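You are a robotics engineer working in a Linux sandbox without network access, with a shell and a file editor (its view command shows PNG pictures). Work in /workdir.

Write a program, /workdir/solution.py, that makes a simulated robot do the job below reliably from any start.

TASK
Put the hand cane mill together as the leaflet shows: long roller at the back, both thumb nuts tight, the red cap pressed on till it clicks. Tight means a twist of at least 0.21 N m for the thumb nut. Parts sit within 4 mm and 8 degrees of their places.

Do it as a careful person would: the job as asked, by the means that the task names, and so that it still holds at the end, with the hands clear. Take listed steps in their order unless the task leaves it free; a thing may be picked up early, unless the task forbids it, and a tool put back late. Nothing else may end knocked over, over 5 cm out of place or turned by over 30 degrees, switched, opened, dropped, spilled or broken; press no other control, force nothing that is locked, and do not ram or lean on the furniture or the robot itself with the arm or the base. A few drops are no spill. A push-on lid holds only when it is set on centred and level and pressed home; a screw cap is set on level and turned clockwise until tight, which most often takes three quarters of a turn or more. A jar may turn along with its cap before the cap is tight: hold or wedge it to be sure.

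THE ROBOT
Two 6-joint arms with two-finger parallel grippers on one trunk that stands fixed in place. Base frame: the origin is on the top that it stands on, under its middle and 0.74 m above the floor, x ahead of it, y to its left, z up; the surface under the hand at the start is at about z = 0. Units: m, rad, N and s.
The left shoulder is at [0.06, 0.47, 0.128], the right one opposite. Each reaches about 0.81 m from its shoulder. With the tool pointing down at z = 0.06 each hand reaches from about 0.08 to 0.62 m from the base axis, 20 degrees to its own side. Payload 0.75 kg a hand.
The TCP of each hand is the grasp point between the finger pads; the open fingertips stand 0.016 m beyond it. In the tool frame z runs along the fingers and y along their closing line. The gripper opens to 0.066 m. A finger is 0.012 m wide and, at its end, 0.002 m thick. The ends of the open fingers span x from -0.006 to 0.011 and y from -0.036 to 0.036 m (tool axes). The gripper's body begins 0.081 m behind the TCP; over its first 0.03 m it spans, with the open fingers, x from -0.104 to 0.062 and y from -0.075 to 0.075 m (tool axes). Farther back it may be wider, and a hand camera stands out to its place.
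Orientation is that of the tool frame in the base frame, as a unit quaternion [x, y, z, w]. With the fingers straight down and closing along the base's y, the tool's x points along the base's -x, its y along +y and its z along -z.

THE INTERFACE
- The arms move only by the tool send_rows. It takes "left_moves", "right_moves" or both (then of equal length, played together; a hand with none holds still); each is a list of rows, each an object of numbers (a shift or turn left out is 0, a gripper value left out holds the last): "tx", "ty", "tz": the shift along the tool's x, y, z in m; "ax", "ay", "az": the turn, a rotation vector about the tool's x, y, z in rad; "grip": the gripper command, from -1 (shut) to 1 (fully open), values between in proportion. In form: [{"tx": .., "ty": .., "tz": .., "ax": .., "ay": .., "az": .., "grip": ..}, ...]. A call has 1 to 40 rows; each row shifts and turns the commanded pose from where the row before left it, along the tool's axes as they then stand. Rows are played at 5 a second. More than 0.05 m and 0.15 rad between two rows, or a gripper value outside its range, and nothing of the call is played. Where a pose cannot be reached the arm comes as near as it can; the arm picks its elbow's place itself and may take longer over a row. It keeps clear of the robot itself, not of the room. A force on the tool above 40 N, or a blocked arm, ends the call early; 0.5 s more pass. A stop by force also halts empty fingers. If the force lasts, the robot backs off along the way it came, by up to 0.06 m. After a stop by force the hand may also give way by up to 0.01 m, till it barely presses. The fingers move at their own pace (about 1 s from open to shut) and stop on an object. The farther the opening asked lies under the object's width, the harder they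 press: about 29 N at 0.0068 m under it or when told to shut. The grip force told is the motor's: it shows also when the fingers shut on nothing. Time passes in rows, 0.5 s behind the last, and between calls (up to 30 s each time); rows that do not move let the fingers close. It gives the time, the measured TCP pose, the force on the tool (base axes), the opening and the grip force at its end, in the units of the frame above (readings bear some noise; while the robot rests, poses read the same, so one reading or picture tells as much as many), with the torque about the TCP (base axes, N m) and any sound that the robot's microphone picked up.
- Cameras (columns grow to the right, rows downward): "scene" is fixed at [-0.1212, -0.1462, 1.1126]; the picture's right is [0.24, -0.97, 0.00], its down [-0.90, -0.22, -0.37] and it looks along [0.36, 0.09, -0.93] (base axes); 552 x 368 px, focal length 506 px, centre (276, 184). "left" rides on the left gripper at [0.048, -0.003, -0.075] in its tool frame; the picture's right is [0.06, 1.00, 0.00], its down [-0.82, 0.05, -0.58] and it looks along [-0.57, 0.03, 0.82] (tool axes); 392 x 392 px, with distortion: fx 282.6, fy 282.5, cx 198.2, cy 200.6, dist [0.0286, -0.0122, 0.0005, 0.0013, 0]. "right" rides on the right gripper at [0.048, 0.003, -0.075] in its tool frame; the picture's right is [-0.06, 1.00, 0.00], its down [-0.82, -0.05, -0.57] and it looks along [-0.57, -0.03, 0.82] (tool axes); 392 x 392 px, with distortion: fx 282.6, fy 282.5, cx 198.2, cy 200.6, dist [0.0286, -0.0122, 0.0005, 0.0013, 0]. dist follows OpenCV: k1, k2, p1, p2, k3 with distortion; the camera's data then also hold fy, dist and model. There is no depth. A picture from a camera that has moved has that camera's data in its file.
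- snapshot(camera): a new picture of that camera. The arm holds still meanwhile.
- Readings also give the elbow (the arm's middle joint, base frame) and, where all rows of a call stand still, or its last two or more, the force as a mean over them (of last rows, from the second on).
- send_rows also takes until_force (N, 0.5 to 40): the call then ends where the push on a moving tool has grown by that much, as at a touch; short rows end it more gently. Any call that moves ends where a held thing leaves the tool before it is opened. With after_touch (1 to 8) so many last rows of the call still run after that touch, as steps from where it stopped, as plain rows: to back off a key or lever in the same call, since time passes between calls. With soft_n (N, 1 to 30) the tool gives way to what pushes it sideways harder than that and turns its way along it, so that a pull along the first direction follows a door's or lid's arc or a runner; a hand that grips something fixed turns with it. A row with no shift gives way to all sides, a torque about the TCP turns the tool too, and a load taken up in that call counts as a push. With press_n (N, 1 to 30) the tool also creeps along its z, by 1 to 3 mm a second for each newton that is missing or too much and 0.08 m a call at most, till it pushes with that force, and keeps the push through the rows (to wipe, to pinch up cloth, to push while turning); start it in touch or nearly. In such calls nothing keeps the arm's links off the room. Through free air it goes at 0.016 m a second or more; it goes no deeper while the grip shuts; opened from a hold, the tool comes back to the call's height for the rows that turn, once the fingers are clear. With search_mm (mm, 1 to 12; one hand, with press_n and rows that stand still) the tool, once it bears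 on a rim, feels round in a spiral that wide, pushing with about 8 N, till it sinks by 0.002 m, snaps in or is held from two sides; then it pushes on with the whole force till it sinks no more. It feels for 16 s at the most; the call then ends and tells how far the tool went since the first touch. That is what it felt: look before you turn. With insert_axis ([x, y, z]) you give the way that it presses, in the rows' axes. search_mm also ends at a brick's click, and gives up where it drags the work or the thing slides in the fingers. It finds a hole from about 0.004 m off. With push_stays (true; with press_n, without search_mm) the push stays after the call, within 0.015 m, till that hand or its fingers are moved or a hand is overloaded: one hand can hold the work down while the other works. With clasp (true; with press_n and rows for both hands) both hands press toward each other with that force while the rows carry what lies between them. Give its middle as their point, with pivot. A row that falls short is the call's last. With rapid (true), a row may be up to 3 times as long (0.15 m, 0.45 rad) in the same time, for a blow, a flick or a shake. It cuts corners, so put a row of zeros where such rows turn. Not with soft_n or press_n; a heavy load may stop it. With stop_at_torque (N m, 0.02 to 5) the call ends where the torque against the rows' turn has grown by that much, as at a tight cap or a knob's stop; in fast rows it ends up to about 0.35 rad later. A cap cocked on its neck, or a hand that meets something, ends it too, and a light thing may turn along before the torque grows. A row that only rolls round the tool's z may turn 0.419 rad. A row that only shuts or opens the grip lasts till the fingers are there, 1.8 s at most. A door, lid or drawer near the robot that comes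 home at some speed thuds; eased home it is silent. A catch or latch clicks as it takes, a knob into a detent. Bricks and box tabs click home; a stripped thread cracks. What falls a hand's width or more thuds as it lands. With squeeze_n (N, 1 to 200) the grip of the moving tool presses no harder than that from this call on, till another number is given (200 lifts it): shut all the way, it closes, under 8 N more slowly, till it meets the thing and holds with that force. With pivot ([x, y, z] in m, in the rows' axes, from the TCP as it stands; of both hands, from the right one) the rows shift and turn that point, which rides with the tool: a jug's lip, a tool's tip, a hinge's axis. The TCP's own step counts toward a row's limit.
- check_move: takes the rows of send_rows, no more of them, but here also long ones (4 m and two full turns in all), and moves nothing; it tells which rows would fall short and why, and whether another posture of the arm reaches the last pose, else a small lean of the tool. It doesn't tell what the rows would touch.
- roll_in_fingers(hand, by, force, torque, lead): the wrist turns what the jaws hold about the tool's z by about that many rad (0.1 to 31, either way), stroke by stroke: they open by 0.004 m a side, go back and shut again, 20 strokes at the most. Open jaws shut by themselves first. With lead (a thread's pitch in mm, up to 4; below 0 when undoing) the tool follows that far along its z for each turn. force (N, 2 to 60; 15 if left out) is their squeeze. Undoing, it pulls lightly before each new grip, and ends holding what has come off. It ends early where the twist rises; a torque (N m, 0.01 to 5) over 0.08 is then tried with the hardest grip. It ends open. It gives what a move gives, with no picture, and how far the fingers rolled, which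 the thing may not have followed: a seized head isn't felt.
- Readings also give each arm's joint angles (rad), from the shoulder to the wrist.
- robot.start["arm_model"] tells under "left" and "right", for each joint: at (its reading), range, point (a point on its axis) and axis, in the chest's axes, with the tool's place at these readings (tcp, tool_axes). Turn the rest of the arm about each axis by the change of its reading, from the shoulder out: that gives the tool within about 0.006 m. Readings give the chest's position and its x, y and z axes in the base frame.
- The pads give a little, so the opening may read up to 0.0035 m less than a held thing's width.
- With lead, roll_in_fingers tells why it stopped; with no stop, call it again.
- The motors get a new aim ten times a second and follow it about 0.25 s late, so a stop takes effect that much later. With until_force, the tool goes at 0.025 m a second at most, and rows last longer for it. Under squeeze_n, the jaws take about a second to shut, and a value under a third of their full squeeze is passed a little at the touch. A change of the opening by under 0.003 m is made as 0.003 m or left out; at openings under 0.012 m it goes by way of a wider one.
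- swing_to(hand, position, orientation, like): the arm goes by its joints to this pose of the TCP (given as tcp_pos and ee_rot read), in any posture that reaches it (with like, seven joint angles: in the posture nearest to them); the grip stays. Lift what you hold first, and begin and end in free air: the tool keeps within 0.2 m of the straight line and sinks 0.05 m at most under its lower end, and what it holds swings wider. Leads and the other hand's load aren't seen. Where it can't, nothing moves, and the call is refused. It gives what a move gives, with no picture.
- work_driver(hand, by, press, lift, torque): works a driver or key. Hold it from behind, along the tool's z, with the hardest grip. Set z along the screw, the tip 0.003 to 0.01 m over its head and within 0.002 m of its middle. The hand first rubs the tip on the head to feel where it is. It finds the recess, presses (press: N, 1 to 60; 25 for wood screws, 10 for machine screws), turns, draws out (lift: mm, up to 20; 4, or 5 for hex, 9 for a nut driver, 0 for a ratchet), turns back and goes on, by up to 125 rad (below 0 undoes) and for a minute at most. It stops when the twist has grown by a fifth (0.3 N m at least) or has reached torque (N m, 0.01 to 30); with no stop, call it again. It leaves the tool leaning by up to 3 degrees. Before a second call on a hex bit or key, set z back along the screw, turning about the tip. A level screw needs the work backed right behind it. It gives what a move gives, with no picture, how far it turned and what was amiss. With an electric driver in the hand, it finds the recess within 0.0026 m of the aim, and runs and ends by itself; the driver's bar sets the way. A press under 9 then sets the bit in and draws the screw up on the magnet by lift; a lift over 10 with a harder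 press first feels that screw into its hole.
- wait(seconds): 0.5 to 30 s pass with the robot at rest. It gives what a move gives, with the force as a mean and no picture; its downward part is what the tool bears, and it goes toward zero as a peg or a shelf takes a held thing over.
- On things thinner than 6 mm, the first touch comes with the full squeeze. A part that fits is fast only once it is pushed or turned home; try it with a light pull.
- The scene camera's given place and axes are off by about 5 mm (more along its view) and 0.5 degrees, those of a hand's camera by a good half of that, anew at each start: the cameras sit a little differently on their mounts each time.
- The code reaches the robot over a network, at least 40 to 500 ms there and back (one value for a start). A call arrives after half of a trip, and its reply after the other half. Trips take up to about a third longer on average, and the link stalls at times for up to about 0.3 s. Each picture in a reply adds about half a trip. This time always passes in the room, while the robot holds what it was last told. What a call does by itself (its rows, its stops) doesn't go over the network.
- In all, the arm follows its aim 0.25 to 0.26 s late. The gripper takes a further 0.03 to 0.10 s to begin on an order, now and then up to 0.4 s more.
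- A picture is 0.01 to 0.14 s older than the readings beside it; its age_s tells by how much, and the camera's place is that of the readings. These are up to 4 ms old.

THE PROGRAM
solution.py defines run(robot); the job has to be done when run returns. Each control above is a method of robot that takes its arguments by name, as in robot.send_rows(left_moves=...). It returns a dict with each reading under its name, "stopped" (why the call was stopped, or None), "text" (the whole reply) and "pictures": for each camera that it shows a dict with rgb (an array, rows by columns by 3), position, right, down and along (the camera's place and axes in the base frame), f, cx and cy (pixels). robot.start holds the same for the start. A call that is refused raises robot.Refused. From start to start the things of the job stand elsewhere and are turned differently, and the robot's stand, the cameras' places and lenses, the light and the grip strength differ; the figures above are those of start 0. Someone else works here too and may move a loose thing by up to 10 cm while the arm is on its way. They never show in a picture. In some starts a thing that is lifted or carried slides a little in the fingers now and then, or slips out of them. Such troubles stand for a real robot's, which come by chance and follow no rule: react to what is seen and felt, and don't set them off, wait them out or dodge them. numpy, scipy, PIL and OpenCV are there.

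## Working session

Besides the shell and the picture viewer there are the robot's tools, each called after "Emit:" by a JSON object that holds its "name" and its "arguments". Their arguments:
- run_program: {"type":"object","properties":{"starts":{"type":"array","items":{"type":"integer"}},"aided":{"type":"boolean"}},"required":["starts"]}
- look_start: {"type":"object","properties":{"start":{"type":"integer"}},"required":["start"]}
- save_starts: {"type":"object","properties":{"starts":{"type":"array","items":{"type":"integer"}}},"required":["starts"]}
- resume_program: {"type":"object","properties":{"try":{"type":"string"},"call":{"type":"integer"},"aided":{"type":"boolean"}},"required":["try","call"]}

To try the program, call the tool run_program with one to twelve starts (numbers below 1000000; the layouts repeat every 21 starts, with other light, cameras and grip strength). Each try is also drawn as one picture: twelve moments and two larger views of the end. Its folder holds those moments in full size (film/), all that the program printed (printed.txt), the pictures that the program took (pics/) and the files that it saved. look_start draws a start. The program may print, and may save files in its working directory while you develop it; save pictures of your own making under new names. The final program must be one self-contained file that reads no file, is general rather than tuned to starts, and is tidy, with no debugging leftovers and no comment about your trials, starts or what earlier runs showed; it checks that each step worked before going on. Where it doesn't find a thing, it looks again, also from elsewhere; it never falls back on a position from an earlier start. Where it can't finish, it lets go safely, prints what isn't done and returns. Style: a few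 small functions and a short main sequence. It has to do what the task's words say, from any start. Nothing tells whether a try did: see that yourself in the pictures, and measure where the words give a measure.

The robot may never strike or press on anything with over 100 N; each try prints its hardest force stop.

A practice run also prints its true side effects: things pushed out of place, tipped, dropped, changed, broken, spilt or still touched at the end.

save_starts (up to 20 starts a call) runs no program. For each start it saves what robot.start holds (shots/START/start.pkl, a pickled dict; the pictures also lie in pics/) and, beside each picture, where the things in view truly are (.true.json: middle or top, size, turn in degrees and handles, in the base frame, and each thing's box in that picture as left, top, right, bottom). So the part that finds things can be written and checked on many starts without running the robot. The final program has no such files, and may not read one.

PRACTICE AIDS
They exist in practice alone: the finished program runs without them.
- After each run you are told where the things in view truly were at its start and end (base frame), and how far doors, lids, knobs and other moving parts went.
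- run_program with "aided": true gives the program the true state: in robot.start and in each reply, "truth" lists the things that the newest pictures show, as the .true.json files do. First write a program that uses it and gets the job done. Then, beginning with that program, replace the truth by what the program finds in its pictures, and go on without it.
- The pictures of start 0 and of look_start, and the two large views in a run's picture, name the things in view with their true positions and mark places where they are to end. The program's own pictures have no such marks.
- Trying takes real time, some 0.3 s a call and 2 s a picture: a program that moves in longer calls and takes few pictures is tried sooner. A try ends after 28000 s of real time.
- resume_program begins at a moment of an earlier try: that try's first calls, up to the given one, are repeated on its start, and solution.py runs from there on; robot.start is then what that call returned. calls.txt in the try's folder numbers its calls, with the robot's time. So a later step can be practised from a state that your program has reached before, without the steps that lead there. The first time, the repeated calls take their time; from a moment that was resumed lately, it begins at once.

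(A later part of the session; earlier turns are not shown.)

View /tmp/a.png

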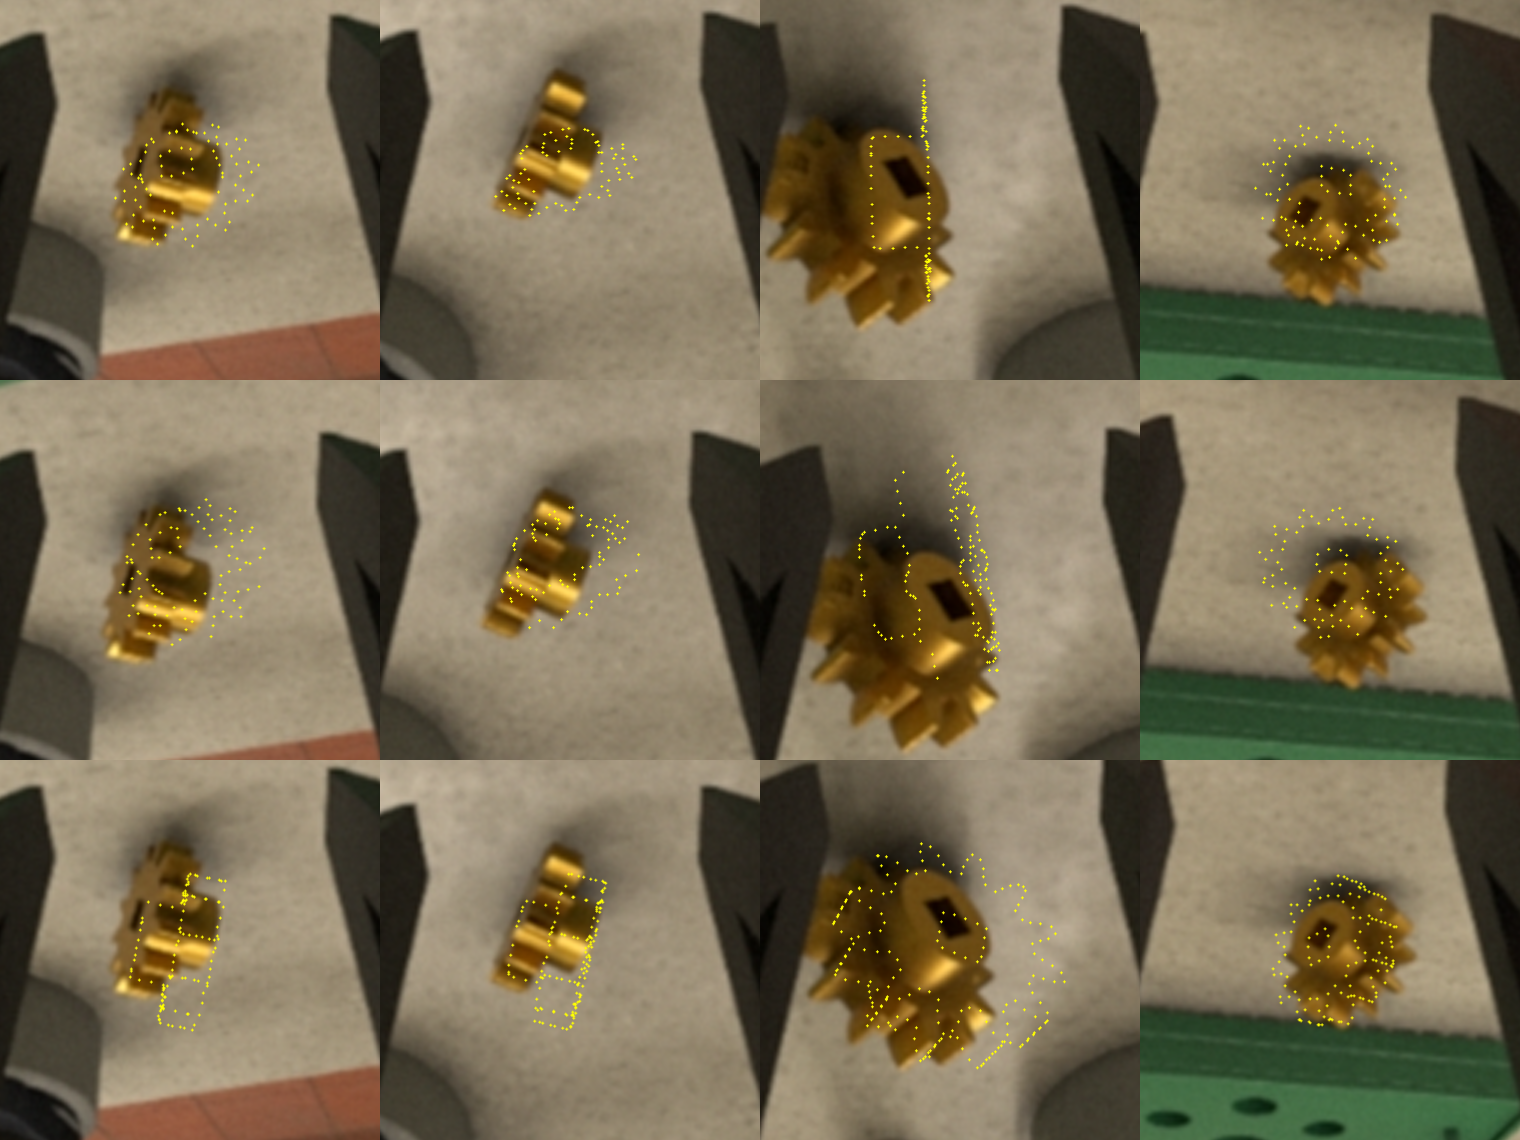

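Emit:
{"name": "run_program", "arguments": {"starts": [85,86,87,88,89,90,91,92,93,94,95,96]}}

```text
start 85: the program ran to its end; ended at 2030 s after 1017 calls; force stops 0; side effects: none; picture: runs/050_start85/film.png
truly, at the start (base frame, m): mill foot middle [0.212, -0.112, 0.061], turned -84.0 degrees; bush middle [0.397, -0.045, 0.011], turned 10.0 degrees; long roller middle [0.461, 0.248, 0.022], turned -90.0 degrees; drive gear middle [0.302, -0.479, 0.012], turned 140.0 degrees; bush middle [0.182, 0.156, 0.011], turned -172.0 degrees; short roller middle [0.442, 0.331, 0.052], turned -112.0 degrees; gear middle [0.384, -0.121, 0.008], turned -29.0 degrees; bush middle [0.264, 0.073, 0.011], turned 95.0 degrees; short roller middle [0.224, 0.205, 0.022], turned -91.0 degrees; gear middle [0.306, -0.666, 0.008], turned 79.0 degrees; spacer middle [0.148, 0.266, 0.034], turned 138.0 degrees; spacer middle [0.423, 0.023, 0.034], turned 89.0 degrees; strainer cup middle [0.07, 0.056, 0.015], turned -153.0 degrees; bearing plate middle [0.435, -0.409, 0.018], turned -95.0 degrees; crank middle [0.122, -0.61, 0.032], turned 62.0 degrees; thumb nut middle [0.187, -0.366, 0.008], turned -159.0 degrees
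truly, at the end (base frame, m): mill foot middle [0.212, -0.112, 0.061], turned -84.0 degrees; drive gear middle [0.243, -0.108, 0.122], turned -84.0 degrees; short roller middle [0.216, -0.072, 0.073], turned -159.0 degrees; gear middle [0.216, -0.072, 0.117], turned 22.0 degrees; short roller middle [0.224, -0.151, 0.073], turned -69.0 degrees; gear middle [0.224, -0.151, 0.117], turned -159.0 degrees; strainer cup middle [0.188, -0.114, 0.031], turned -122.0 degrees; bearing plate middle [0.231, -0.11, 0.103], turned -84.0 degrees; crank middle [0.28, -0.104, 0.164], turned 7.0 degrees; thumb nut middle [0.242, -0.215, 0.115], turned -151.0 degrees; thumb nut middle [0.22, -0.006, 0.115], turned -39.0 degrees; crank cap middle [0.243, -0.108, 0.159], turned -104.0 degrees; plate rest middle [0.435, -0.409, 0.007], turned -95.0 degrees; roller block middle [0.333, 0.224, 0.013], turned -90.0 degrees
Trouble with the short roller: the left arm stopped short.
The mill is put together.

start 86: the program ran to its end; ended at 1859 s after 984 calls; force stops 0; side effects: none; picture: runs/050_start86/film.png
truly, at the start (base frame, m): mill foot middle [0.265, 0.056, 0.061], turned -94.0 degrees; bush middle [0.398, -0.049, 0.011], turned -22.0 degrees; long roller middle [0.47, 0.342, 0.07], turned 164.0 degrees; drive gear middle [0.277, -0.279, 0.012], turned 80.0 degrees; bush middle [0.287, 0.333, 0.011], turned -63.0 degrees; short roller middle [0.554, 0.37, 0.052], turned 95.0 degrees; gear middle [0.034, -0.114, 0.008], turned 13.0 degrees; bush middle [0.173, 0.396, 0.011], turned -124.0 degrees; short roller middle [0.219, 0.252, 0.052], turned -6.0 degrees; spacer middle [0.139, 0.164, 0.034], turned 12.0 degrees; spacer middle [0.236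, 0.304, 0.034], turned 5.0 degrees; strainer cup middle [0.427, 0.075, 0.015], turned 86.0 degrees; bearing plate middle [0.391, -0.329, 0.018], turned -94.0 degrees; crank middle [0.249, -0.343, 0.032], turned 176.0 degrees; thumb nut middle [0.349, -0.157, 0.008], turned -8.0 degrees; thumb nut middle [0.105, -0.289, 0.008], turned -84.0 degrees
truly, at the end (base frame, m): mill foot middle [0.266, 0.056, 0.061], turned -94.0 degrees; drive gear middle [0.296, 0.054, 0.122], turned 178.0 degrees; short roller middle [0.275, 0.095, 0.073], turned 12.0 degrees; gear middle [0.275, 0.095, 0.117], turned -78.0 degrees; short roller middle [0.271, 0.015, 0.073], turned 11.0 degrees; gear middle [0.27, 0.014, 0.117], turned -78.0 degrees; strainer cup middle [0.241, 0.057, 0.031], turned 88.0 degrees; bearing plate middle [0.285, 0.055, 0.103], turned -93.0 degrees; crank middle [0.333, 0.052, 0.164], turned -4.0 degrees; thumb nut middle [0.291, 0.16, 0.115], turned 27.0 degrees; thumb nut middle [0.278, -0.05, 0.115], turned -110.0 degrees; crank cap middle [0.296, 0.054, 0.159], turned 82.0 degrees; roller block middle [0.4, 0.33, 0.013], turned -90.0 degrees; plate rest middle [0.391, -0.329, 0.007], turned -94.0 degrees
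The mill is put together.

start 87: the program ran to its end; ended at 1852 s after 1002 calls; force stops 0; side effects: none; picture: runs/050_start87/film.png
truly, at the start (base frame, m): mill foot middle [0.136, -0.05, 0.061], turned -91.0 degrees; bush middle [0.275, 0.146, 0.011], turned -86.0 degrees; long roller middle [0.363, 0.216, 0.077], turned -82.0 degrees; drive gear middle [0.326, -0.15, 0.012], turned 90.0 degrees; bush middle [0.127, 0.25, 0.011], turned 102.0 degrees; short roller middle [0.462, 0.328, 0.022], turned 94.0 degrees; gear middle [0.502, -0.273, 0.008], turned -62.0 degrees; bush middle [0.181, 0.189, 0.011], turned 89.0 degrees; short roller middle [0.419, 0.026, 0.052], turned 21.0 degrees; gear middle [0.206, -0.394, 0.008], turned 73.0 degrees; spacer middle [0.498, 0.313, 0.034], turned -21.0 degrees; spacer middle [0.43, 0.448, 0.034], turned 89.0 degrees; strainer cup middle [0.206, 0.361, 0.015], turned 77.0 degrees; bearing plate middle [0.405, -0.325, 0.018], turned -90.0 degrees; crank middle [0.278, -0.26, 0.032], turned -111.0 degrees; thumb nut middle [0.251, -0.146, 0.008], turned -76.0 degrees
truly, at the end (base frame, m): mill foot middle [0.136, -0.05, 0.061], turned -91.0 degrees; drive gear middle [0.168, -0.051, 0.122], turned 89.0 degrees; short roller middle [0.143, -0.09, 0.073], turned -16.0 degrees; gear middle [0.142, -0.09, 0.117], turned -17.0 degrees; short roller middle [0.144, -0.01, 0.073], turned 15.0 degrees; gear middle [0.145, -0.011, 0.117], turned -166.0 degrees; strainer cup middle [0.112, -0.049, 0.031], turned 77.0 degrees; bearing plate middle [0.155, -0.051, 0.103], turned -91.0 degrees; crank middle [0.205, -0.052, 0.164], turned -1.0 degrees; thumb nut middle [0.157, 0.054,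 0.115], turned -24.0 degrees; thumb nut middle [0.153, -0.156, 0.115], turned -113.0 degrees; crank cap middle [0.167, -0.051, 0.159], turned -47.0 degrees; plate rest middle [0.405, -0.325, 0.007], turned -90.0 degrees; roller block middle [0.361, 0.217, 0.013], turned -82.0 degrees
The mill is put together.

start 88: the program ran to its end; ended at 2312 s after 1196 calls; force stops 0; side effects: none; picture: runs/050_start88/film.png
truly, at the start (base frame, m): mill foot middle [0.27, -0.034, 0.061], turned -96.0 degrees; bush middle [0.057, 0.221, 0.011], turned -6.0 degrees; long roller middle [0.529, 0.205, 0.07], turned 50.0 degrees; drive gear middle [0.48, -0.389, 0.012], turned -10.0 degrees; bush middle [0.395, 0.409, 0.011], turned -79.0 degrees; short roller middle [0.534, 0.288, 0.052], turned -133.0 degrees; gear middle [0.239, -0.231, 0.008], turned -106.0 degrees; bush middle [0.119, 0.348, 0.011], turned -15.0 degrees; short roller middle [0.451, 0.055, 0.052], turned -141.0 degrees; gear middle [0.233, -0.491, 0.008], turned 28.0 degrees; spacer middle [0.486, -0.004, 0.034], turned 99.0 degrees; spacer middle [0.439, -0.015, 0.034], turned 159.0 degrees; strainer cup middle [0.269, 0.402, 0.015], turned 18.0 degrees; bearing plate middle [0.398, -0.402, 0.018], turned -92.0 degrees; crank middle [0.413, -0.14, 0.032], turned 79.0 degrees; thumb nut middle [0.133, -0.254, 0.008], turned 13.0 degrees
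truly, at the end (base frame, m): mill foot middle [0.27, -0.034, 0.061], turned -96.0 degrees; long roller middle [0.3, -0.037, 0.091], turned -5.0 degrees; drive gear middle [0.3, -0.037, 0.122], turned 85.0 degrees; short roller middle [0.281, 0.005, 0.073], turned -171.0 degrees; gear middle [0.281, 0.005, 0.117], turned -81.0 degrees; short roller middle [0.273, -0.075, 0.073], turned -170.0 degrees; gear middle [0.273, -0.074, 0.117], turned 100.0 degrees; spacer middle [0.299, 0.068, 0.064], turned 92.0 degrees; spacer middle [0.279, -0.14, 0.064], turned 172.0 degrees; strainer cup middle [0.245, -0.032, 0.031], turned 16.0 degrees; bearing plate middle [0.289, -0.037, 0.103], turned -95.0 degrees; crank middle [0.337, -0.041, 0.164], turned -5.0 degrees; thumb nut middle [0.299, 0.069, 0.115], turned 3.0 degrees; thumb nut middle [0.278, -0.14, 0.115], turned -24.0 degrees; crank cap middle [0.3, -0.037, 0.159], turned 162.0 degrees; plate rest middle [0.398, -0.401, 0.007], turned -92.0 degrees
Trouble with the cup: the cup is not where it should be.
The mill is put together.

start 89: the program ran to its end; ended at 4011 s after 1861 calls; force stops 1, the hardest at 44 N; side effects: none; picture: runs/050_start89/film.png
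truly, at the start (base frame, m): mill foot middle [0.195, -0.002, 0.061], turned -109.0 degrees; bush middle [0.04, 0.172, 0.011], turned 49.0 degrees; long roller middle [0.566, 0.262, 0.07], turned 44.0 degrees; drive gear middle [0.369, -0.029, 0.012], turned 73.0 degrees; bush middle [0.435, 0.008, 0.011], turned -83.0 degrees; short roller middle [0.323, 0.493, 0.052], turned -22.0 degrees; gear middle [0.186, -0.405, 0.008], turned -179.0 degrees; bush middle [0.221, 0.336, 0.011], turned -63.0 degrees; short roller middle [0.366, 0.059, 0.022], turned -14.0 degrees; gear middle [0.294, -0.366, 0.008], turned 169.0 degrees; spacer middle [0.251, 0.259, 0.034], turned 50.0 degrees; spacer middle [0.459, 0.237, 0.034], turned 20.0 degrees; strainer cup middle [0.283, 0.355, 0.015], turned -106.0 degrees; bearing plate middle [0.436, -0.246, 0.018], turned -93.0 degrees; crank middle [0.226, -0.555, 0.032], turned 70.0 degrees; thumb nut middle [0.207, -0.216, 0.008], turned -77.0 degrees
truly, at the end (base frame, m): mill foot middle [0.196, -0.001, 0.061], turned -109.0 degrees; long roller middle [0.225, -0.011, 0.091], turned -19.0 degrees; drive gear middle [0.225, -0.011, 0.122], turned 71.0 degrees; bush middle [0.216, 0.035, 0.028], turned -91.0 degrees; short roller middle [0.216, 0.034, 0.073], turned -64.0 degrees; gear middle [0.186, -0.405, 0.008], turned -179.0 degrees; short roller middle [0.19, -0.04, 0.073], turned 24.0 degrees; gear middle [0.217, -0.079, 0.04], turned 171.0 degrees; spacer middle [0.248, 0.092, 0.064], turned 22.0 degrees; spacer middle [0.18, -0.106, 0.064], turned -24.0 degrees; strainer cup middle [0.174, 0.007, 0.031], turned -120.0 degrees; bearing plate middle [0.215, -0.008, 0.103], turned -109.0 degrees; crank middle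 [0.226, -0.555, 0.032], turned 70.0 degrees; thumb nut middle [0.18, -0.106, 0.115], turned -88.0 degrees; thumb nut middle [0.248, 0.092, 0.115], turned -60.0 degrees; roller block middle [0.372, 0.256, 0.013], turned -83.0 degrees
Trouble with the plate: the plate has shifted too far in the fingers.
Trouble with the plate: the right arm stopped short.
Trouble with the gear: the right arm stopped short.
Stopped: the gear does not show anywhere. Not done: gear, crank, cap.

start 90: the program ran to its end; ended at 3243 s after 1368 calls; force stops 0; side effects: sh nut1 on the floor; picture: runs/050_start90/film.png
truly, at the start (base frame, m): mill foot middle [0.203, -0.033, 0.061], turned -57.0 degrees; bush middle [0.446, 0.055, 0.011], turned 2.0 degrees; long roller middle [0.23, 0.356, 0.07], turned 53.0 degrees; drive gear middle [0.428, -0.072, 0.012], turned 179.0 degrees; bush middle [0.389, 0.001, 0.011], turned -83.0 degrees; short roller middle [0.359, 0.453, 0.052], turned -135.0 degrees; bush middle [0.102, 0.192, 0.011], turned -152.0 degrees; short roller middle [0.279, 0.188, 0.052], turned 49.0 degrees; gear middle [0.321, -0.249, 0.008], turned 174.0 degrees; spacer middle [0.391, 0.113, 0.034], turned -25.0 degrees; spacer middle [0.137, 0.285, 0.034], turned 65.0 degrees; strainer cup middle [0.46, 0.112, 0.015], turned 113.0 degrees; bearing plate middle [0.418, -0.269, 0.018], turned -82.0 degrees; crank middle [0.283, -0.346, 0.032], turned -155.0 degrees; thumb nut middle [0.2, -0.231, 0.008], turned 0.0 degrees; thumb nut middle [0.076, -0.221, 0.008], turned 118.0 degrees
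truly, at the end (base frame, m): mill foot middle [0.201, -0.036, 0.061], turned -59.0 degrees; bush middle [0.227, -0.02, 0.028], turned -29.0 degrees; long roller middle [0.227, -0.021, 0.091], turned 33.0 degrees; drive gear middle [0.428, -0.072, 0.012], turned 179.0 degrees; short roller middle [0.187, 0.001, 0.073], turned -164.0 degrees; gear middle [0.318, -0.491, 0.008], turned 112.0 degrees; short roller middle [0.228, -0.067, 0.073], turned 16.0 degrees; gear middle [0.321, -0.249, 0.008], turned 174.0 degrees; strainer cup middle [0.179, -0.05, 0.031], turned -39.0 degrees; bearing plate middle [0.218, -0.026, 0.103], turned -59.0 degrees; crank middle [0.283, -0.346, 0.032], turned -155.0 degrees; thumb nut middle [0.271, -0.116, 0.115], turned -13.0 degrees; crank cap middle [0.158, 0.346, 0.009], turned 170.0 degrees; roller block middle [0.4, 0.28, 0.013], turned -90.0 degrees; plate rest middle [0.418, -0.269, 0.007], turned -82.0 degrees
Trouble with the nut: the nut is not where it should be.
Trouble with the nut: the nut left the fingers.
Trouble with the nut: the right arm stopped short.
Trouble with the nut: the right arm stopped short.
Trouble with the nut: the nut is not where it should be.
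Trouble with the nut: the right arm stopped short.
Stopped: the nut does not show anywhere. Not done: nut, drive gear, gear, crank, cap.

start 91: the program ran to its end; ended at 2034 s after 1042 calls; force stops 0; side effects: none; picture: runs/050_start91/film.png
truly, at the start (base frame, m): mill foot middle [0.195, 0.151, 0.061], turned -77.0 degrees; bush middle [0.616, 0.307, 0.011], turned 84.0 degrees; long roller middle [0.537, 0.369, 0.07], turned 99.0 degrees; drive gear middle [0.394, -0.093, 0.012], turned -85.0 degrees; bush middle [0.3, 0.524, 0.011], turned -110.0 degrees; short roller middle [0.507, 0.459, 0.022], turned 91.0 degrees; gear middle [0.401, 0.007, 0.008], turned 172.0 degrees; bush middle [0.192, 0.373, 0.011], turned -9.0 degrees; short roller middle [0.443, 0.148, 0.052], turned 178.0 degrees; gear middle [0.097, -0.315, 0.008], turned 149.0 degrees; spacer middle [0.544, 0.414, 0.01], turned 92.0 degrees; spacer middle [0.394, 0.582, 0.034], turned -125.0 degrees; strainer cup middle [0.379, 0.127, 0.015], turned 30.0 degrees; bearing plate middle [0.433, -0.26, 0.018], turned -91.0 degrees; crank middle [0.301, -0.282, 0.032], turned 38.0 degrees; thumb nut middle [0.116, -0.108, 0.008], turned 118.0 degrees
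truly, at the end (base frame, m): mill foot middle [0.195, 0.151, 0.061], turned -77.0 degrees; drive gear middle [0.224, 0.158, 0.122], turned -77.0 degrees; short roller middle [0.211, 0.114, 0.073], turned -62.0 degrees; gear middle [0.212, 0.114, 0.117], turned 118.0 degrees; short roller middle [0.193, 0.192, 0.073], turned 117.0 degrees; gear middle [0.193, 0.191, 0.117], turned 27.0 degrees; strainer cup middle [0.171, 0.146, 0.031], turned -1.0 degrees; bearing plate middle [0.213, 0.156, 0.103], turned -78.0 degrees; crank middle [0.261, 0.167, 0.164], turned 13.0 degrees; thumb nut middle [0.19, 0.258, 0.115], turned 139.0 degrees; thumb nut middle [0.237, 0.053, 0.115], turned -27.0 degrees; crank cap middle [0.225, 0.158, 0.159], turned -90.0 degrees; roller block middle [0.399, 0.38, 0.013], turned -90.0 degrees; plate rest middle [0.433, -0.26, 0.007], turned -91.0 degrees
Trouble with the short roller: the left arm stopped short.
The mill is put together.

start 92: the program ran to its end; ended at 2597 s after 1203 calls; force stops 0; side effects: none; picture: runs/050_start92/film.png
truly, at the start (base frame, m): mill foot middle [0.223, -0.118, 0.061], turned -83.0 degrees; bush middle [0.493, 0.149, 0.011], turned 32.0 degrees; long roller middle [0.387, 0.179, 0.077], turned -90.0 degrees; drive gear middle [0.209, -0.337, 0.012], turned 172.0 degrees; bush middle [0.424, -0.083, 0.011], turned 100.0 degrees; short roller middle [0.329, 0.356, 0.052], turned -88.0 degrees; gear middle [0.358, -0.265, 0.008], turned -177.0 degrees; bush middle [0.257, 0.176, 0.011], turned 35.0 degrees; short roller middle [0.277, 0.092, 0.022], turned 90.0 degrees; spacer middle [0.378, -0.027, 0.034], turned 60.0 degrees; spacer middle [0.351, -0.1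, 0.034], turned 105.0 degrees; strainer cup middle [0.262, 0.321, 0.015], turned -31.0 degrees; bearing plate middle [0.417, -0.441, 0.018], turned -92.0 degrees; crank middle [0.196, -0.495, 0.032], turned 79.0 degrees; thumb nut middle [0.28, -0.361, 0.008], turned 0.0 degrees; thumb nut middle [0.341, -0.328, 0.008], turned 180.0 degrees
truly, at the end (base frame, m): mill foot middle [0.224, -0.117, 0.061], turned -83.0 degrees; long roller middle [0.254, -0.115, 0.091], turned -171.0 degrees; drive gear middle [0.254, -0.114, 0.122], turned -172.0 degrees; short roller middle [0.227, -0.078, 0.073], turned -157.0 degrees; gear middle [0.227, -0.078, 0.117], turned -68.0 degrees; short roller middle [0.236, -0.157, 0.073], turned 112.0 degrees; gear middle [0.236, -0.156, 0.117], turned 112.0 degrees; strainer cup middle [0.198, -0.121, 0.031], turned -134.0 degrees; bearing plate middle [0.243, -0.116, 0.103], turned -83.0 degrees; crank middle [0.189, -0.495, 0.013], turned 52.0 degrees; thumb nut middle [0.23, -0.011, 0.115], turned 12.0 degrees; thumb nut middle [0.254, -0.22, 0.115], turned -177.0 degrees; crank cap middle [0.201, 0.3, 0.009], turned -99.0 degrees; plate rest middle [0.417, -0.441, 0.007], turned -92.0 degrees
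Trouble with the spacer: the spacer does not sit in its place.
Trouble with the spacer: the spacer is not where it should be.
Trouble with the crank: the right arm stopped short.
Trouble with the crank: no way to take the crank to its place.
Trouble with the crank: no way to take the crank to its place.
Trouble with the crank: no way to take the crank to its place.
Trouble with the crank: no way to take the crank to its place.
Trouble with the crank: no way to take the crank to its place.
Trouble with the crank: no way to take the crank to its place.
Trouble with the crank: no way to take the crank to its place.
Trouble with the crank: no way to take the crank to its place.
Trouble with the crank: no way to take the crank to its place.
Trouble with the crank: no way to take the crank to its place.
Stopped: the crank is not in its place. Not done: crank, cap.

start 93: the program ran to its end; ended at 2161 s after 1067 calls; force stops 0; side effects: none; picture: runs/050_start93/film.png
truly, at the start (base frame, m): mill foot middle [0.229, -0.057, 0.061], turned -66.0 degrees; bush middle [0.387, -0.189, 0.011], turned 153.0 degrees; long roller middle [0.4, 0.18, 0.077], turned -90.0 degrees; bush middle [0.152, 0.332, 0.011], turned 46.0 degrees; short roller middle [0.4, 0.26, 0.059], turned -90.0 degrees; gear middle [0.299, -0.287, 0.008], turned 133.0 degrees; bush middle [0.491, 0.139, 0.011], turned -158.0 degrees; short roller middle [0.418, 0.014, 0.052], turned 42.0 degrees; gear middle [0.172, -0.564, 0.008], turned 4.0 degrees; spacer middle [0.364, 0.384, 0.034], turned -89.0 degrees; spacer middle [0.32, 0.358, 0.034], turned 132.0 degrees; strainer cup middle [0.523, 0.33, 0.015], turned -87.0 degrees; bearing plate middle [0.442, -0.446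, 0.018], turned -96.0 degrees; crank middle [0.284, -0.617, 0.032], turned 125.0 degrees; thumb nut middle [0.053, -0.196, 0.008], turned -119.0 degrees; thumb nut middle [0.202, -0.446, 0.008], turned -69.0 degrees
truly, at the end (base frame, m): mill foot middle [0.229, -0.057, 0.061], turned -66.0 degrees; long roller middle [0.257, -0.044, 0.091], turned -156.0 degrees; drive gear middle [0.257, -0.044, 0.122], turned -66.0 degrees; short roller middle [0.22, -0.018, 0.073], turned -171.0 degrees; gear middle [0.252, -0.089, 0.117], turned 159.0 degrees; short roller middle [0.252, -0.09, 0.073], turned 69.0 degrees; gear middle [0.22, -0.017, 0.117], turned -171.0 degrees; strainer cup middle [0.205, -0.067, 0.031], turned 166.0 degrees; bearing plate middle [0.246, -0.05, 0.103], turned -66.0 degrees; crank middle [0.292, -0.028, 0.163], turned 24.0 degrees; thumb nut middle [0.288, -0.145, 0.115], turned 49.0 degrees; thumb nut middle [0.204, 0.047, 0.115], turned -16.0 degrees; crank cap middle [0.257, -0.044, 0.16], turned 3.0 degrees; plate rest middle [0.442, -0.446, 0.007], turned -96.0 degrees
Trouble with the bush: the fingers do not get round the bush.
Trouble with the spacer: the spacer has shifted too far in the fingers.
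Trouble with the cap: the cap is not where it should be.
The mill is put together.

start 94: the program ran to its end; ended at 2314 s after 1157 calls; force stops 0; side effects: none; picture: runs/050_start94/film.png
truly, at the start (base frame, m): mill foot middle [0.209, 0.06, 0.061], turned -87.0 degrees; bush middle [0.334, 0.152, 0.011], turned -72.0 degrees; long roller middle [0.51, 0.429, 0.022], turned -110.0 degrees; drive gear middle [0.115, -0.242, 0.012], turned -118.0 degrees; bush middle [0.415, 0.089, 0.011], turned 112.0 degrees; short roller middle [0.616, 0.449, 0.022], turned -93.0 degrees; gear middle [0.384, 0.013, 0.008], turned -66.0 degrees; bush middle [0.289, 0.275, 0.011], turned -82.0 degrees; short roller middle [0.42, 0.247, 0.052], turned -13.0 degrees; gear middle [0.379, -0.383, 0.008], turned -30.0 degrees; spacer middle [0.275, 0.443, 0.034], turned 9.0 degrees; spacer middle [0.182, 0.29, 0.034], turned 165.0 degrees; strainer cup middle [0.053, 0.29, 0.015], turned 94.0 degrees; bearing plate middle [0.403, -0.204, 0.018], turned -89.0 degrees; crank middle [0.206, -0.367, 0.032], turned 145.0 degrees; thumb nut middle [0.254, -0.153, 0.008], turned -51.0 degrees
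truly, at the end (base frame, m): mill foot middle [0.209, 0.06, 0.061], turned -87.0 degrees; drive gear middle [0.239, 0.062, 0.122], turned -86.0 degrees; short roller middle [0.214, 0.1, 0.073], turned -162.0 degrees; gear middle [0.214, 0.099, 0.117], turned -72.0 degrees; short roller middle [0.218, 0.02, 0.073], turned -72.0 degrees; gear middle [0.218, 0.02, 0.117], turned 18.0 degrees; strainer cup middle [0.185, 0.059, 0.031], turned 154.0 degrees; bearing plate middle [0.228, 0.061, 0.103], turned -87.0 degrees; crank middle [0.277, 0.063, 0.164], turned 2.0 degrees; thumb nut middle [0.222, 0.166, 0.115], turned 165.0 degrees; thumb nut middle [0.234, -0.044, 0.115], turned -64.0 degrees; crank cap middle [0.239, 0.061, 0.159], turned 28.0 degrees; roller block middle [0.393, 0.399, 0.013], turned -89.0 degrees
Trouble with the long roller: the long roller has shifted too far in the fingers.
Trouble with the long roller: the long roller is not where it should be.
The mill is put together.

start 95: the program ran to its end; ended at 2162 s after 967 calls; force stops 1, the hardest at 40 N; side effects: none; picture: runs/050_start95/film.png
truly, at the start (base frame, m): mill foot middle [0.257, -0.112, 0.061], turned -90.0 degrees; bush middle [0.327, 0.064, 0.011], turned -121.0 degrees; long roller middle [0.282, 0.239, 0.07], turned -41.0 degrees; drive gear middle [0.42, -0.093, 0.012], turned -175.0 degrees; bush middle [0.099, 0.346, 0.011], turned 98.0 degrees; short roller middle [0.349, 0.356, 0.052], turned -45.0 degrees; gear middle [0.214, -0.45, 0.008], turned 132.0 degrees; bush middle [0.327, 0.17, 0.011], turned 107.0 degrees; short roller middle [0.47, 0.176, 0.052], turned 65.0 degrees; gear middle [0.348, -0.311, 0.008], turned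 61.0 degrees; spacer middle [0.089, 0.058, 0.034], turned 142.0 degrees; spacer middle [0.16, 0.029, 0.034], turned -90.0 degrees; strainer cup middle [0.124, 0.166, 0.015], turned 69.0 degrees; bearing plate middle [0.338, -0.499, 0.018], turned -98.0 degrees; thumb nut middle [0.154, -0.2, 0.008], turned 91.0 degrees; thumb nut middle [0.186, -0.366, 0.008], turned -85.0 degrees
truly, at the end (base frame, m): mill foot middle [0.257, -0.112, 0.061], turned -90.0 degrees; bush middle [0.265, -0.073, 0.028], turned -121.0 degrees; long roller middle [0.287, -0.113, 0.091], turned 0.0 degrees; drive gear middle [0.42, -0.093, 0.012], turned -175.0 degrees; short roller middle [0.266, -0.073, 0.073], turned -76.0 degrees; gear middle [0.214, -0.45, 0.008], turned 132.0 degrees; short roller middle [0.265, -0.153, 0.073], turned 14.0 degrees; gear middle [0.348, -0.311, 0.008], turned 61.0 degrees; spacer middle [0.276, -0.008, 0.064], turned 175.0 degrees; strainer cup middle [0.233, -0.113, 0.031], turned 129.0 degrees; bearing plate middle [0.277, -0.113, 0.103], turned -90.0 degrees; crank middle [0.232, -0.599, 0.032], turned 60.0 degrees; thumb nut middle [0.154, -0.2, 0.008], turned 91.0 degrees; thumb nut middle [0.302, -0.193, 0.115], turned -82.0 degrees; crank cap middle [0.199, 0.278, 0.009], turned 135.0 degrees; plate rest middle [0.338, -0.499, 0.007], turned -98.0 degrees
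Trouble with the long roller: the left arm stopped short.
Trouble with the nut: the right arm stopped short.
Stopped: the nut does not show anywhere. Not done: nut, drive gear, gear, crank, cap.

start 96: the program ran to its end; ended at 1996 s after 1088 calls; force stops 0; side effects: none; picture: runs/050_start96/film.png
truly, at the start (base frame, m): mill foot middle [0.208, 0.029, 0.061], turned -86.0 degrees; bush middle [0.341, 0.159, 0.011], turned -161.0 degrees; long roller middle [0.532, 0.371, 0.07], turned 20.0 degrees; drive gear middle [0.303, -0.182, 0.012], turned 52.0 degrees; bush middle [0.215, 0.281, 0.011], turned -150.0 degrees; short roller middle [0.411, 0.504, 0.052], turned 128.0 degrees; gear middle [0.457, -0.054, 0.008], turned -122.0 degrees; bush middle [0.491, 0.437, 0.011], turned 105.0 degrees; short roller middle [0.404, 0.238, 0.059], turned -87.0 degrees; gear middle [0.142, -0.327, 0.008], turned -58.0 degrees; spacer middle [0.456, 0.043, 0.034], turned -179.0 degrees; spacer middle [0.349, -0.046, 0.034], turned 53.0 degrees; strainer cup middle [0.109, 0.262, 0.015], turned -22.0 degrees; bearing plate middle [0.405, -0.26, 0.018], turned -79.0 degrees; crank middle [0.218, -0.408, 0.032], turned 81.0 degrees; thumb nut middle [0.226, -0.165, 0.008], turned 51.0 degrees
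truly, at the end (base frame, m): mill foot middle [0.208, 0.029, 0.061], turned -86.0 degrees; drive gear middle [0.24, 0.031, 0.122], turned 95.0 degrees; short roller middle [0.213, 0.069, 0.073], turned 20.0 degrees; gear middle [0.214, 0.069, 0.117], turned -71.0 degrees; short roller middle [0.219, -0.01, 0.073], turned -161.0 degrees; gear middle [0.219, -0.01, 0.117], turned -73.0 degrees; strainer cup middle [0.184, 0.027, 0.031], turned 22.0 degrees; bearing plate middle [0.228, 0.03, 0.103], turned -86.0 degrees; crank middle [0.277, 0.034, 0.164], turned 4.0 degrees; thumb nut middle [0.219, 0.135, 0.115], turned -92.0 degrees; thumb nut middle [0.235, -0.075, 0.115], turned 60.0 degrees; crank cap middle [0.24, 0.031, 0.159], turned -36.0 degrees; roller block middle [0.399, 0.319, 0.013], turned -87.0 degrees; plate rest middle [0.405, -0.26, 0.007], turned -79.0 degrees
Trouble with the bush: the bush has shifted too far in the fingers.
The mill is put together.
```

```bash
cd /workdir; ls runs/050_start89; cat src/e_arm.py; sed -n 68,188p src/f_bench.py
```

```text
calls.txt
film
film.png
pics
printed.txt
solution.py


# ---------------------------------------------------------------- arms

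LINKS = np.array([[0, 0, 0], [60, 0, 300], [0, 0, 300], [0, 0, 0], [0, 0, 0], [0, 0, 200]])
AXES = np.eye(3)[[2, 1, 1, 2, 1, 2]]
LOWEST = np.array([-2.9, -1.7, 0.42, -2.9, 0.3, -2.9])
HIGHEST = np.array([2.9, 1.15, 2.95, 2.9, 2.14, 2.9])
WRIST = np.array([0, 0, 0, 1, 1, 1])
OPEN = 66
PAD = np.array([3, 0, 13])


def swivel(turn):
    """A turn about the tool's x and y that leaves the fingertips where they are."""
    return frame(PAD, (*turn, 0)) @ frame(-PAD)


class Arm:
    """One arm. Its poses are true ones; the offsets of its joint readings and their friction are allowed for."""

    def __init__(self, robot, side):
        self.robot, self.side = robot, side
        self.shoulder = np.array([60, 470 if side == 'left' else -470, 128])
        self.zero, self.shift, self.way, self.clicks = np.zeros(6), np.zeros(3), np.ones(6), 0
        self.read(robot.start)
        self.aim, self.drift = self.pose, np.zeros(6)
        self.mount = inv(self.pose) @ camera_pose(robot.start['pictures'][side])
        self.held = self.grasp = self.first_grasp = self.bumped = None
        self.mishaps = []

    def chain(self, angles):
        """The frames of the six joints, and of the tool."""
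        poses = [frame(self.shoulder)]
        for angle, axis, link in zip(angles, AXES, LINKS):
            poses.append(poses[-1] @ frame(turn=axis * angle))
            poses[-1][:3, 3] += poses[-1][:3, :3] @ link
        return poses

    def forward(self, angles):
        return self.chain(angles)[-1]

    def solve(self, pose):
        """Joint angles for a tool pose, elbow up; None beyond the arm's length."""
        wrist = pose[:3, 3] - LINKS[5, 2] * pose[:3, 2] - self.shoulder
        upper, fore, kink = norm(LINKS[1]), LINKS[2, 2], np.arctan2(LINKS[1, 0], LINKS[1, 2])
        cosine = (wrist @ wrist - upper ** 2 - fore ** 2) / (2 * upper * fore)
        if abs(cosine) > 1:
            return None
        bend, waist = np.arccos(cosine), np.arctan2(wrist[1], wrist[0])
        lift = np.arctan2(norm(wrist[:2]), wrist[2]) - np.arctan2(fore * np.sin(bend), upper + fore * cosine) - kink
        rest = inv(spin(waist) @ frame(turn=(0, lift + bend + kink, 0))) @ pose
        return np.array([waist, lift, bend + kink, np.arctan2(rest[1, 2], rest[0, 2]), tilt_of(rest),
                         np.arctan2(rest[2, 1], -rest[2, 0])])

    def base_room(self, angles):
        """How far the hand is from the zone round the arm's own base that the robot keeps it out of."""
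        points = apply(self.forward(angles - self.zero), [(0, 39, -94), (0, -39, -94), (0, 31, -33), (0, -31, -33)])
        return (norm(np.maximum(points - [*self.shoulder[:2], 52], [-np.inf, -np.inf, 0]), axis=1) - [157, 157, 147, 147]).min()

    def reaches(self, pose, margin=0):
        angles = self.solve(pose)
        return (angles is not None and np.minimum(angles - self.zero - LOWEST, HIGHEST - angles + self.zero).min() > margin
                and self.base_room(angles) > 0)

    @property
    def joints(self):
        return self.angles + self.zero

    @property
    def pose(self):
        return self.forward(self.joints)

    @property
    def load(self):
        """The pose of the thing in the fingers."""
        return self.pose @ self.grasp

    @property
    def holding(self):
        return self.held is not None and self.width > self.held.hold.width - 6

    @property
    def lowest(self):
        return min(apply(pose, shape.points)[:, 2].min() for shape, pose in self.bodies(self.joints))

    def camera(self, angles, errors):
        """Where the camera is at the given readings if joints, shoulder and camera are off by further errors."""
        return frame(errors[6:9]) @ self.forward(angles + self.zero + errors[:6]) @ swivel(errors[9:]) @ self.mount

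    def correct(self, errors):
        self.zero, self.mount = self.zero + errors[:6], swivel(errors[9:]) @ self.mount
        self.shift, self.shoulder, self.aim = self.shift + errors[6:9], self.shoulder + errors[6:9], frame(errors[6:9]) @ self.aim

    def read(self, reply):
        pose = frame(np.array(reply[self.side + '_tcp_pos']) * 1000 + self.shift,
                     Rotation.from_quat(reply[self.side + '_ee_rot']).as_rotvec())
        self.angles = self.solve(pose)
        self.width = reply[self.side + '_grip_width'] * 1000
        self.force, self.twist = np.array(reply[self.side + '_contact_force']), reply[self.side + '_torque'][2]
        self.clicks += any(sound in str(reply.get('heard')) for sound in ('click', 'snap'))
        self.reply = reply

    def lag(self, angles, way):
        """How far each joint's aim must lead the joint to move it the given way, against weight and friction."""
        poses = self.chain(angles)
        elbow, wrist, tool = (apply(inv(poses[1]), poses[k][:3, 3])[0] / 1000 for k in (2, 3, 6))
        load = 0.9 * elbow + wrist + 0.5 * tool
        sag = np.array([0, -23 * load, -16 * (wrist + 0.5 * tool - 1.5 * elbow), 0, -20 * (tool - wrist), 0])
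        friction = np.array([2.3, 4 + 12 * abs(load), 7.3, 2.3, 3.8, 2])
        return (sag + way * friction) / 1000 + self.drift

    def send(self, aims, **options):
        """Plays rows through the given aims of the tool. False if the robot stopped short."""
        first = gap(self.aim, aims[0])
        count = int(max(norm(first[:3]) / 40, norm(first[3:5]) / 0.1)) + 1
        aims = [self.aim @ nudge(first * k / count) for k in range(1, count)] + aims
        for batch in (aims[k:k + 40] for k in range(0, len(aims), 40)):
            steps = np.round([gap(a, b) * [.001, .001, .001, 1, 1, 1] for a, b in zip([self.aim, *batch], batch)], 8)
            rows = [dict(zip(('tx', 'ty', 'tz', 'ax', 'ay', 'az'), step)) for step in steps.tolist()]
            self.read(self.robot.send_rows(**{self.side + '_moves': rows}, **options))
            self.aim = batch[-1]
            if self.reply['stopped'] or 'out of reach' in self.reply['text']:
                self.rezero()
                return False
        return True

    def rezero(self):
        """Gives the robot a known aim that leaves the arm where it is."""
        self.aim, self.drift = self.forward(self.angles + self.lag(self.angles, 0) - self.drift), np.zeros(6)
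        with suppress(self.robot.Refused):
            self.read(self.robot.swing_to(hand=self.side, position=((self.aim[:3, 3] - self.shift) / 1000).tolist(),
                                          orientation=Rotation.from_matrix(self.aim[:3, :3]).as_quat().tolist(),
                                          like=self.reply[self.side + '_joint angles']))

    def follow(self, path, pace=30, free=True):
        """Moves through joint angles at about pace mm a row. In free air it learns from where it ends."""
        here, lead, aims = self.joints, self.solve(self.aim) - self.angles, []
        moved = np.zeros(6, bool)
        for there in path:
            change = there - here
            rows = int(max(norm(gap(self.forward(here), self.forward(there))[:3]) / pace,
                           abs(change).sum() / (0.004 * pace))) + 1
            turning = (change * self.way > 4e-4) | (abs(change) > 15e-4)
            moved |= turning
            self.way = np.where(turning, np.sign(change), self.way)
            for k in range(1, rows + 1):
                angles = np.where(moved, here + change * k / rows - self.zero, self.angles)
                aims.append(self.forward(angles + np.where(moved, self.lag(angles, self.way), lead)))
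            here = there
        self.play(aims)
        log('FAR', free, (self.pose - self.forward(here))[:3, 3]) if norm((self.pose - self.forward(here))[:3, 3]) > 7 else 0
        if free and norm((self.pose - self.forward(here))[:3, 3]) > 11:
            self.rezero()
        elif free:
            self.drift += 0.4 * moved * (self.solve(self.aim) - self.angles - self.lag(self.angles, self.way))

    def creep(self, poses, pace):
        """Shifts the aim by as much as some near poses are from the tool, so that a push that it has is kept."""
        here, aim, aims = self.joints, self.solve(self.aim), []
        for pose in poses:
            there, rows = self.line(pose, pose)[0], int(norm((pose - self.forward(here))[:3, 3]) / pace) + 1
            way = np.where(abs(there - here) * WRIST > 3e-4, np.sign(there - here), self.way)
            aim = aim + 0.6 * (self.lag(here, way) - self.lag(here, self.way))
            aims += [self.forward(aim + (there - here) * k / rows) for k in range(1, rows + 1)]
            aim, here, self.way = aim + there - here, there, way
        self.play(aims)

    def play(self, aims):
        if not self.send(aims + 2 * aims[-1:]):
            raise Trouble('the %s arm stopped short' % self.side)

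    def line(self, goal, start=None):
        """Joint angles along the straight way to a pose."""
        start = self.pose if start is None else start
        step = gap(start, goal)
        count = int(max(norm(step[:3]) / 15, norm(step[3:]) / 0.1)) + 1
        path = [self.solve(start @ nudge(step * k / count)) for k in range(1, count + 1)]
        if any(angles is None for angles in path):
            raise Trouble('a pose is out of reach')
        return path

    def move(self, goal, pace=8, free=True):
        self.follow(self.line(goal), pace, free)

    def roll(self, by, step, **options):
        """Turns the wrist alone, clockwise as seen from behind it. False if the robot stopped short."""
        count = int(abs(by) / step) + 1
        return self.send([self.aim @ spin(by * k / count) for k in range(1, count + 1)], **options)

    def press(self, newtons):
        """Pushes straight down for some seconds, and eases off."""
        self.read(self.robot.send_rows(**{self.side + '_moves': [{}] * 20}, press_n=newtons,
                                       insert_axis=(-self.pose[2, :3]).tolist()))
        log('  PRESS', newtons, self.force, self.pose[:3, 3])
        self.rezero()

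    def grip(self, width, newtons=200):
        row = {'grip': float(np.clip(2 * width / OPEN - 1, -1, 1))}
        for _ in range(2):
            self.read(self.robot.send_rows(**{self.side + '_moves': [row]}, squeeze_n=newtons))
            if not self.reply['stopped']:
                return
            self.rezero()

    def bodies(self, angles, width=None):
        """The arm's links and its load as (shape, pose)."""
        poses = self.chain(angles)
        parts = [(hand(round(width or self.width)), poses[6]), (UPPER_ARM, poses[2] @ frame(-LINKS[1])),
                 (FOREARM, poses[3] @ frame(-LINKS[2]))]
        return parts + [(self.held.shape, poses[6] @ self.grasp)] if self.held else parts

    def view(self, picture, pose):
        return View(picture, pose @ self.mount, [(Shape(*fingers(self.width)), pose)])

    def look(self):
        view = self.view(self.robot.snapshot(camera=self.side)['pictures'][self.side], self.pose)
        view.arm, view.angles = self, self.angles
        return view

    def nearest(self, point):
        return min(self.arms, key=lambda arm: norm(arm.shoulder - point))

    def loose(self, name=None):
        """The parts, or those of one name, that are not yet on the mill."""
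        return [thing for thing in self.things if thing.name in HOLDS and not thing.fitted and name in (None, thing.name)]

    def missing(self, name):
        return KINDS[name].count - sum(thing.name == name for thing in self.things)

    def standing(self, *omit):
        """All things that no hand holds, as (shape, pose)."""
        omit += tuple(arm.held for arm in self.arms)
        return [(thing.shape, thing.pose) for thing in self.things if thing not in omit]

    def obstacles(self, arm, *omit):
        other = self.other(arm)
        return self.standing(*omit) + FIXTURES + other.bodies(other.joints)

    def room(self, arm, path, obstacles):
        """The least clearance on the way from where the arm is through a list of joint angles."""
        least = 30
        for a, b in zip([arm.joints, *path], path):
            for angles in np.linspace(a, b, int(abs(b - a) @ [30, 30, 20, 10, 10, 5]) + 2)[1:]:
                least = min(least, clearance(arm.bodies(angles), obstacles), arm.base_room(angles) + 22)
        return least

    def routes(self, arm, goal):
        """Ways to a pose: straight there, over the tallest of the loose things, or in a bow round the robot's trunk."""
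        start, end, lowest = arm.pose, arm.solve(goal), 0
        if norm((goal - start)[:2, 3]) < 100:
            yield [end]
        else:
            lowest = start[2, 3] - arm.lowest + 15 + max((thing.top for thing in self.loose() if thing is not arm.held), default=0)
        heights, ahead = sorted({max(z, lowest) for z in (130, 190, 250, 320, 400)}), frame((130, 0, 0))
        for tucked, z in itertools.product((None, 300), heights):
            yield [raised(arm, start, z), raised(arm, start, z, tucked), raised(arm, goal, z, tucked), raised(arm, goal, z), end]
        for z, low in itertools.product(heights, (190, 130, 0)):
            yield [raised(arm, start, low), raised(arm, ahead @ start, z), raised(arm, ahead @ goal, z), raised(arm, goal, low), end]

    def travel(self, arm, goal):
        """Takes the tool to a pose in free air, over whatever is in the way."""
        if not arm.reaches(goal):
            raise Trouble('a pose is out of reach')
        obstacles = self.obstacles(arm)
        needed = min(20, *(clearance(arm.bodies(angles), obstacles) - 2 for angles in (arm.joints, arm.solve(goal))))
        for route in self.routes(arm, goal):
            if self.room(arm, route, obstacles) >= needed:
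                return arm.follow(route, 25 if arm.held else 35)
        raise Trouble('no free way for the %s arm' % arm.side)

    def lift(self, arm, z):
        """Raises a hand till it and its load are above a height."""
        if arm.lowest < z - 5:
            arm.follow([raised(arm, arm.pose, arm.pose[2, 3] + rise) for rise in np.linspace(0, z - arm.lowest, 6)[1:]], 15, False)

    def park(self, arm):
        side = np.sign(arm.shoulder[1])
        rest = frame((270, 540 * side, 310)) @ tool_axes(0.3 * side, 0)
        if norm(gap(arm.pose, rest)[:3]) > 30:
            self.travel(arm, rest)

    def mill(self, *omit):
        """The foot and what has been put on it, as one shape."""
        return merged([(thing.shape, inv(self.foot.pose) @ thing.pose) for thing in self.things
                       if (thing.fitted or thing is self.foot) and thing not in omit])

    def move_mill(self, pose):
        shift = pose @ inv(self.foot.pose)
        for thing in self.things:
            if thing.fitted or thing is self.foot:
                thing.pose = shift @ thing.pose


def raised(arm, pose, z, radius=None):
    """Joint angles that hold the tool at height z or more over a pose, drawn in to a radius or as its reach asks."""
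    pose, outward = above(pose, max(0, z - pose[2, 3])), (pose[:3, 3] - arm.shoulder) * [1, 1, 0]
    for pull in np.arange(max(0, norm(outward) - (radius or np.inf)), 400, 15):
        if arm.reaches(frame(-pull * unit(outward)) @ pose):
            return arm.solve(frame(-pull * unit(outward)) @ pose)
    return arm.solve(frame(arm.shoulder + [0, 0, z - 128] + 300 * unit(outward)) @ tool_axes(bearing(arm, pose[:3, 3]), 0.3))


def bearing(arm, point):
    return np.arctan2(point[1] - arm.shoulder[1], point[0] - arm.shoulder[0])


def viewpoint(arm, target, distance, heading, slant):
    """The tool pose from which the hand's camera sees the target in the middle, looking slant off the vertical."""
    pose = tool_axes(heading, slant - 35 * DEG)
    camera = pose @ arm.mount
    return frame(target - distance * camera[:3, 2] - camera[:3, 3]) @ pose


def viewpoints(bench, arm, target, distances):
    """Free poses for looking at a point, the handiest first."""
    for aside, distance, slant in itertools.product((0, -.6, .6, -1.3, 1.3), distances, (.45, .2, .75, .95)):
        goal = viewpoint(arm, np.array(target), distance, bearing(arm, target) + aside, slant)
        if arm.reaches(goal, 0.03) and clearance(arm.bodies(arm.solve(goal)), bench.obstacles(arm)) > 25:
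            yield goal


def varied(arm, goals, count):
    """Those of the goals whose joint angles are as unlike each other as can be."""
    goals = list(goals)
    angles, chosen = np.reshape([arm.solve(goal) for goal in goals], (-1, 6)) * [2, 1, 1, 1, 1, .3], [0][:len(goals)]
    while len(chosen) < min(count, len(goals)):
        chosen.append(norm(angles[:, None] - angles[chosen], axis=2).min(1).argmax())
    return [goals[i] for i in sorted(chosen, key=lambda i: angles[i, 5])]


def tour(bench, arm, goals):
    """Pictures from those of the poses that the arm can get to."""
    bench.park(bench.other(arm))
    views = []
    for goal in goals:
        with suppress(Trouble):
            bench.travel(arm, goal)
            views.append(arm.look())
    return views
```

```bash
cd /workdir; for s in 85 89 90 91 92 95; do echo "== $s"; head -3 runs/050_start$s/calls.txt | cut -c1-200; grep -n -i "stopp\|left the\|thud\|block" runs/050_start$s/calls.txt | grep -v "stop_at_torque\|torque" | cut -c1-260 | head -20; done; cat dev/s.sh
```

```text
== 85
1 0.1 s snapshot
2 1.1 s swing_to
3 1.2 s snapshot
== 89
1 0.1 s snapshot
2 1.0 s swing_to
3 1.1 s snapshot
== 90
1 0.1 s snapshot
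2 1.0 s swing_to
3 1.1 s snapshot
== 91
1 0.1 s snapshot
2 1.1 s swing_to
3 1.2 s snapshot
== 92
1 0.1 s snapshot
2 0.9 s swing_to
3 1.0 s snapshot
== 95
1 0.1 s snapshot
2 0.9 s swing_to
3 1.0 s snapshot
#!/bin/bash
# s.sh RUNDIR-prefix [from] [to] [exclude]   full log between calls
cd /workdir; r=$(ls -d runs/$1 | tail -1); grep -v "${4:-zzzz}" $r/log.txt | awk -v a=${2:-0} -v b=${3:-99999} '{c=substr($1,2)+0} c>=a && c<=b' | tr -s ' ' | sed 's/\[ /[/g; s/\(\.[0-9]\)[0-9]\( \|\]\)/\1\2/g; s/np.float64//g' | cut -c1-${W:-150}
```

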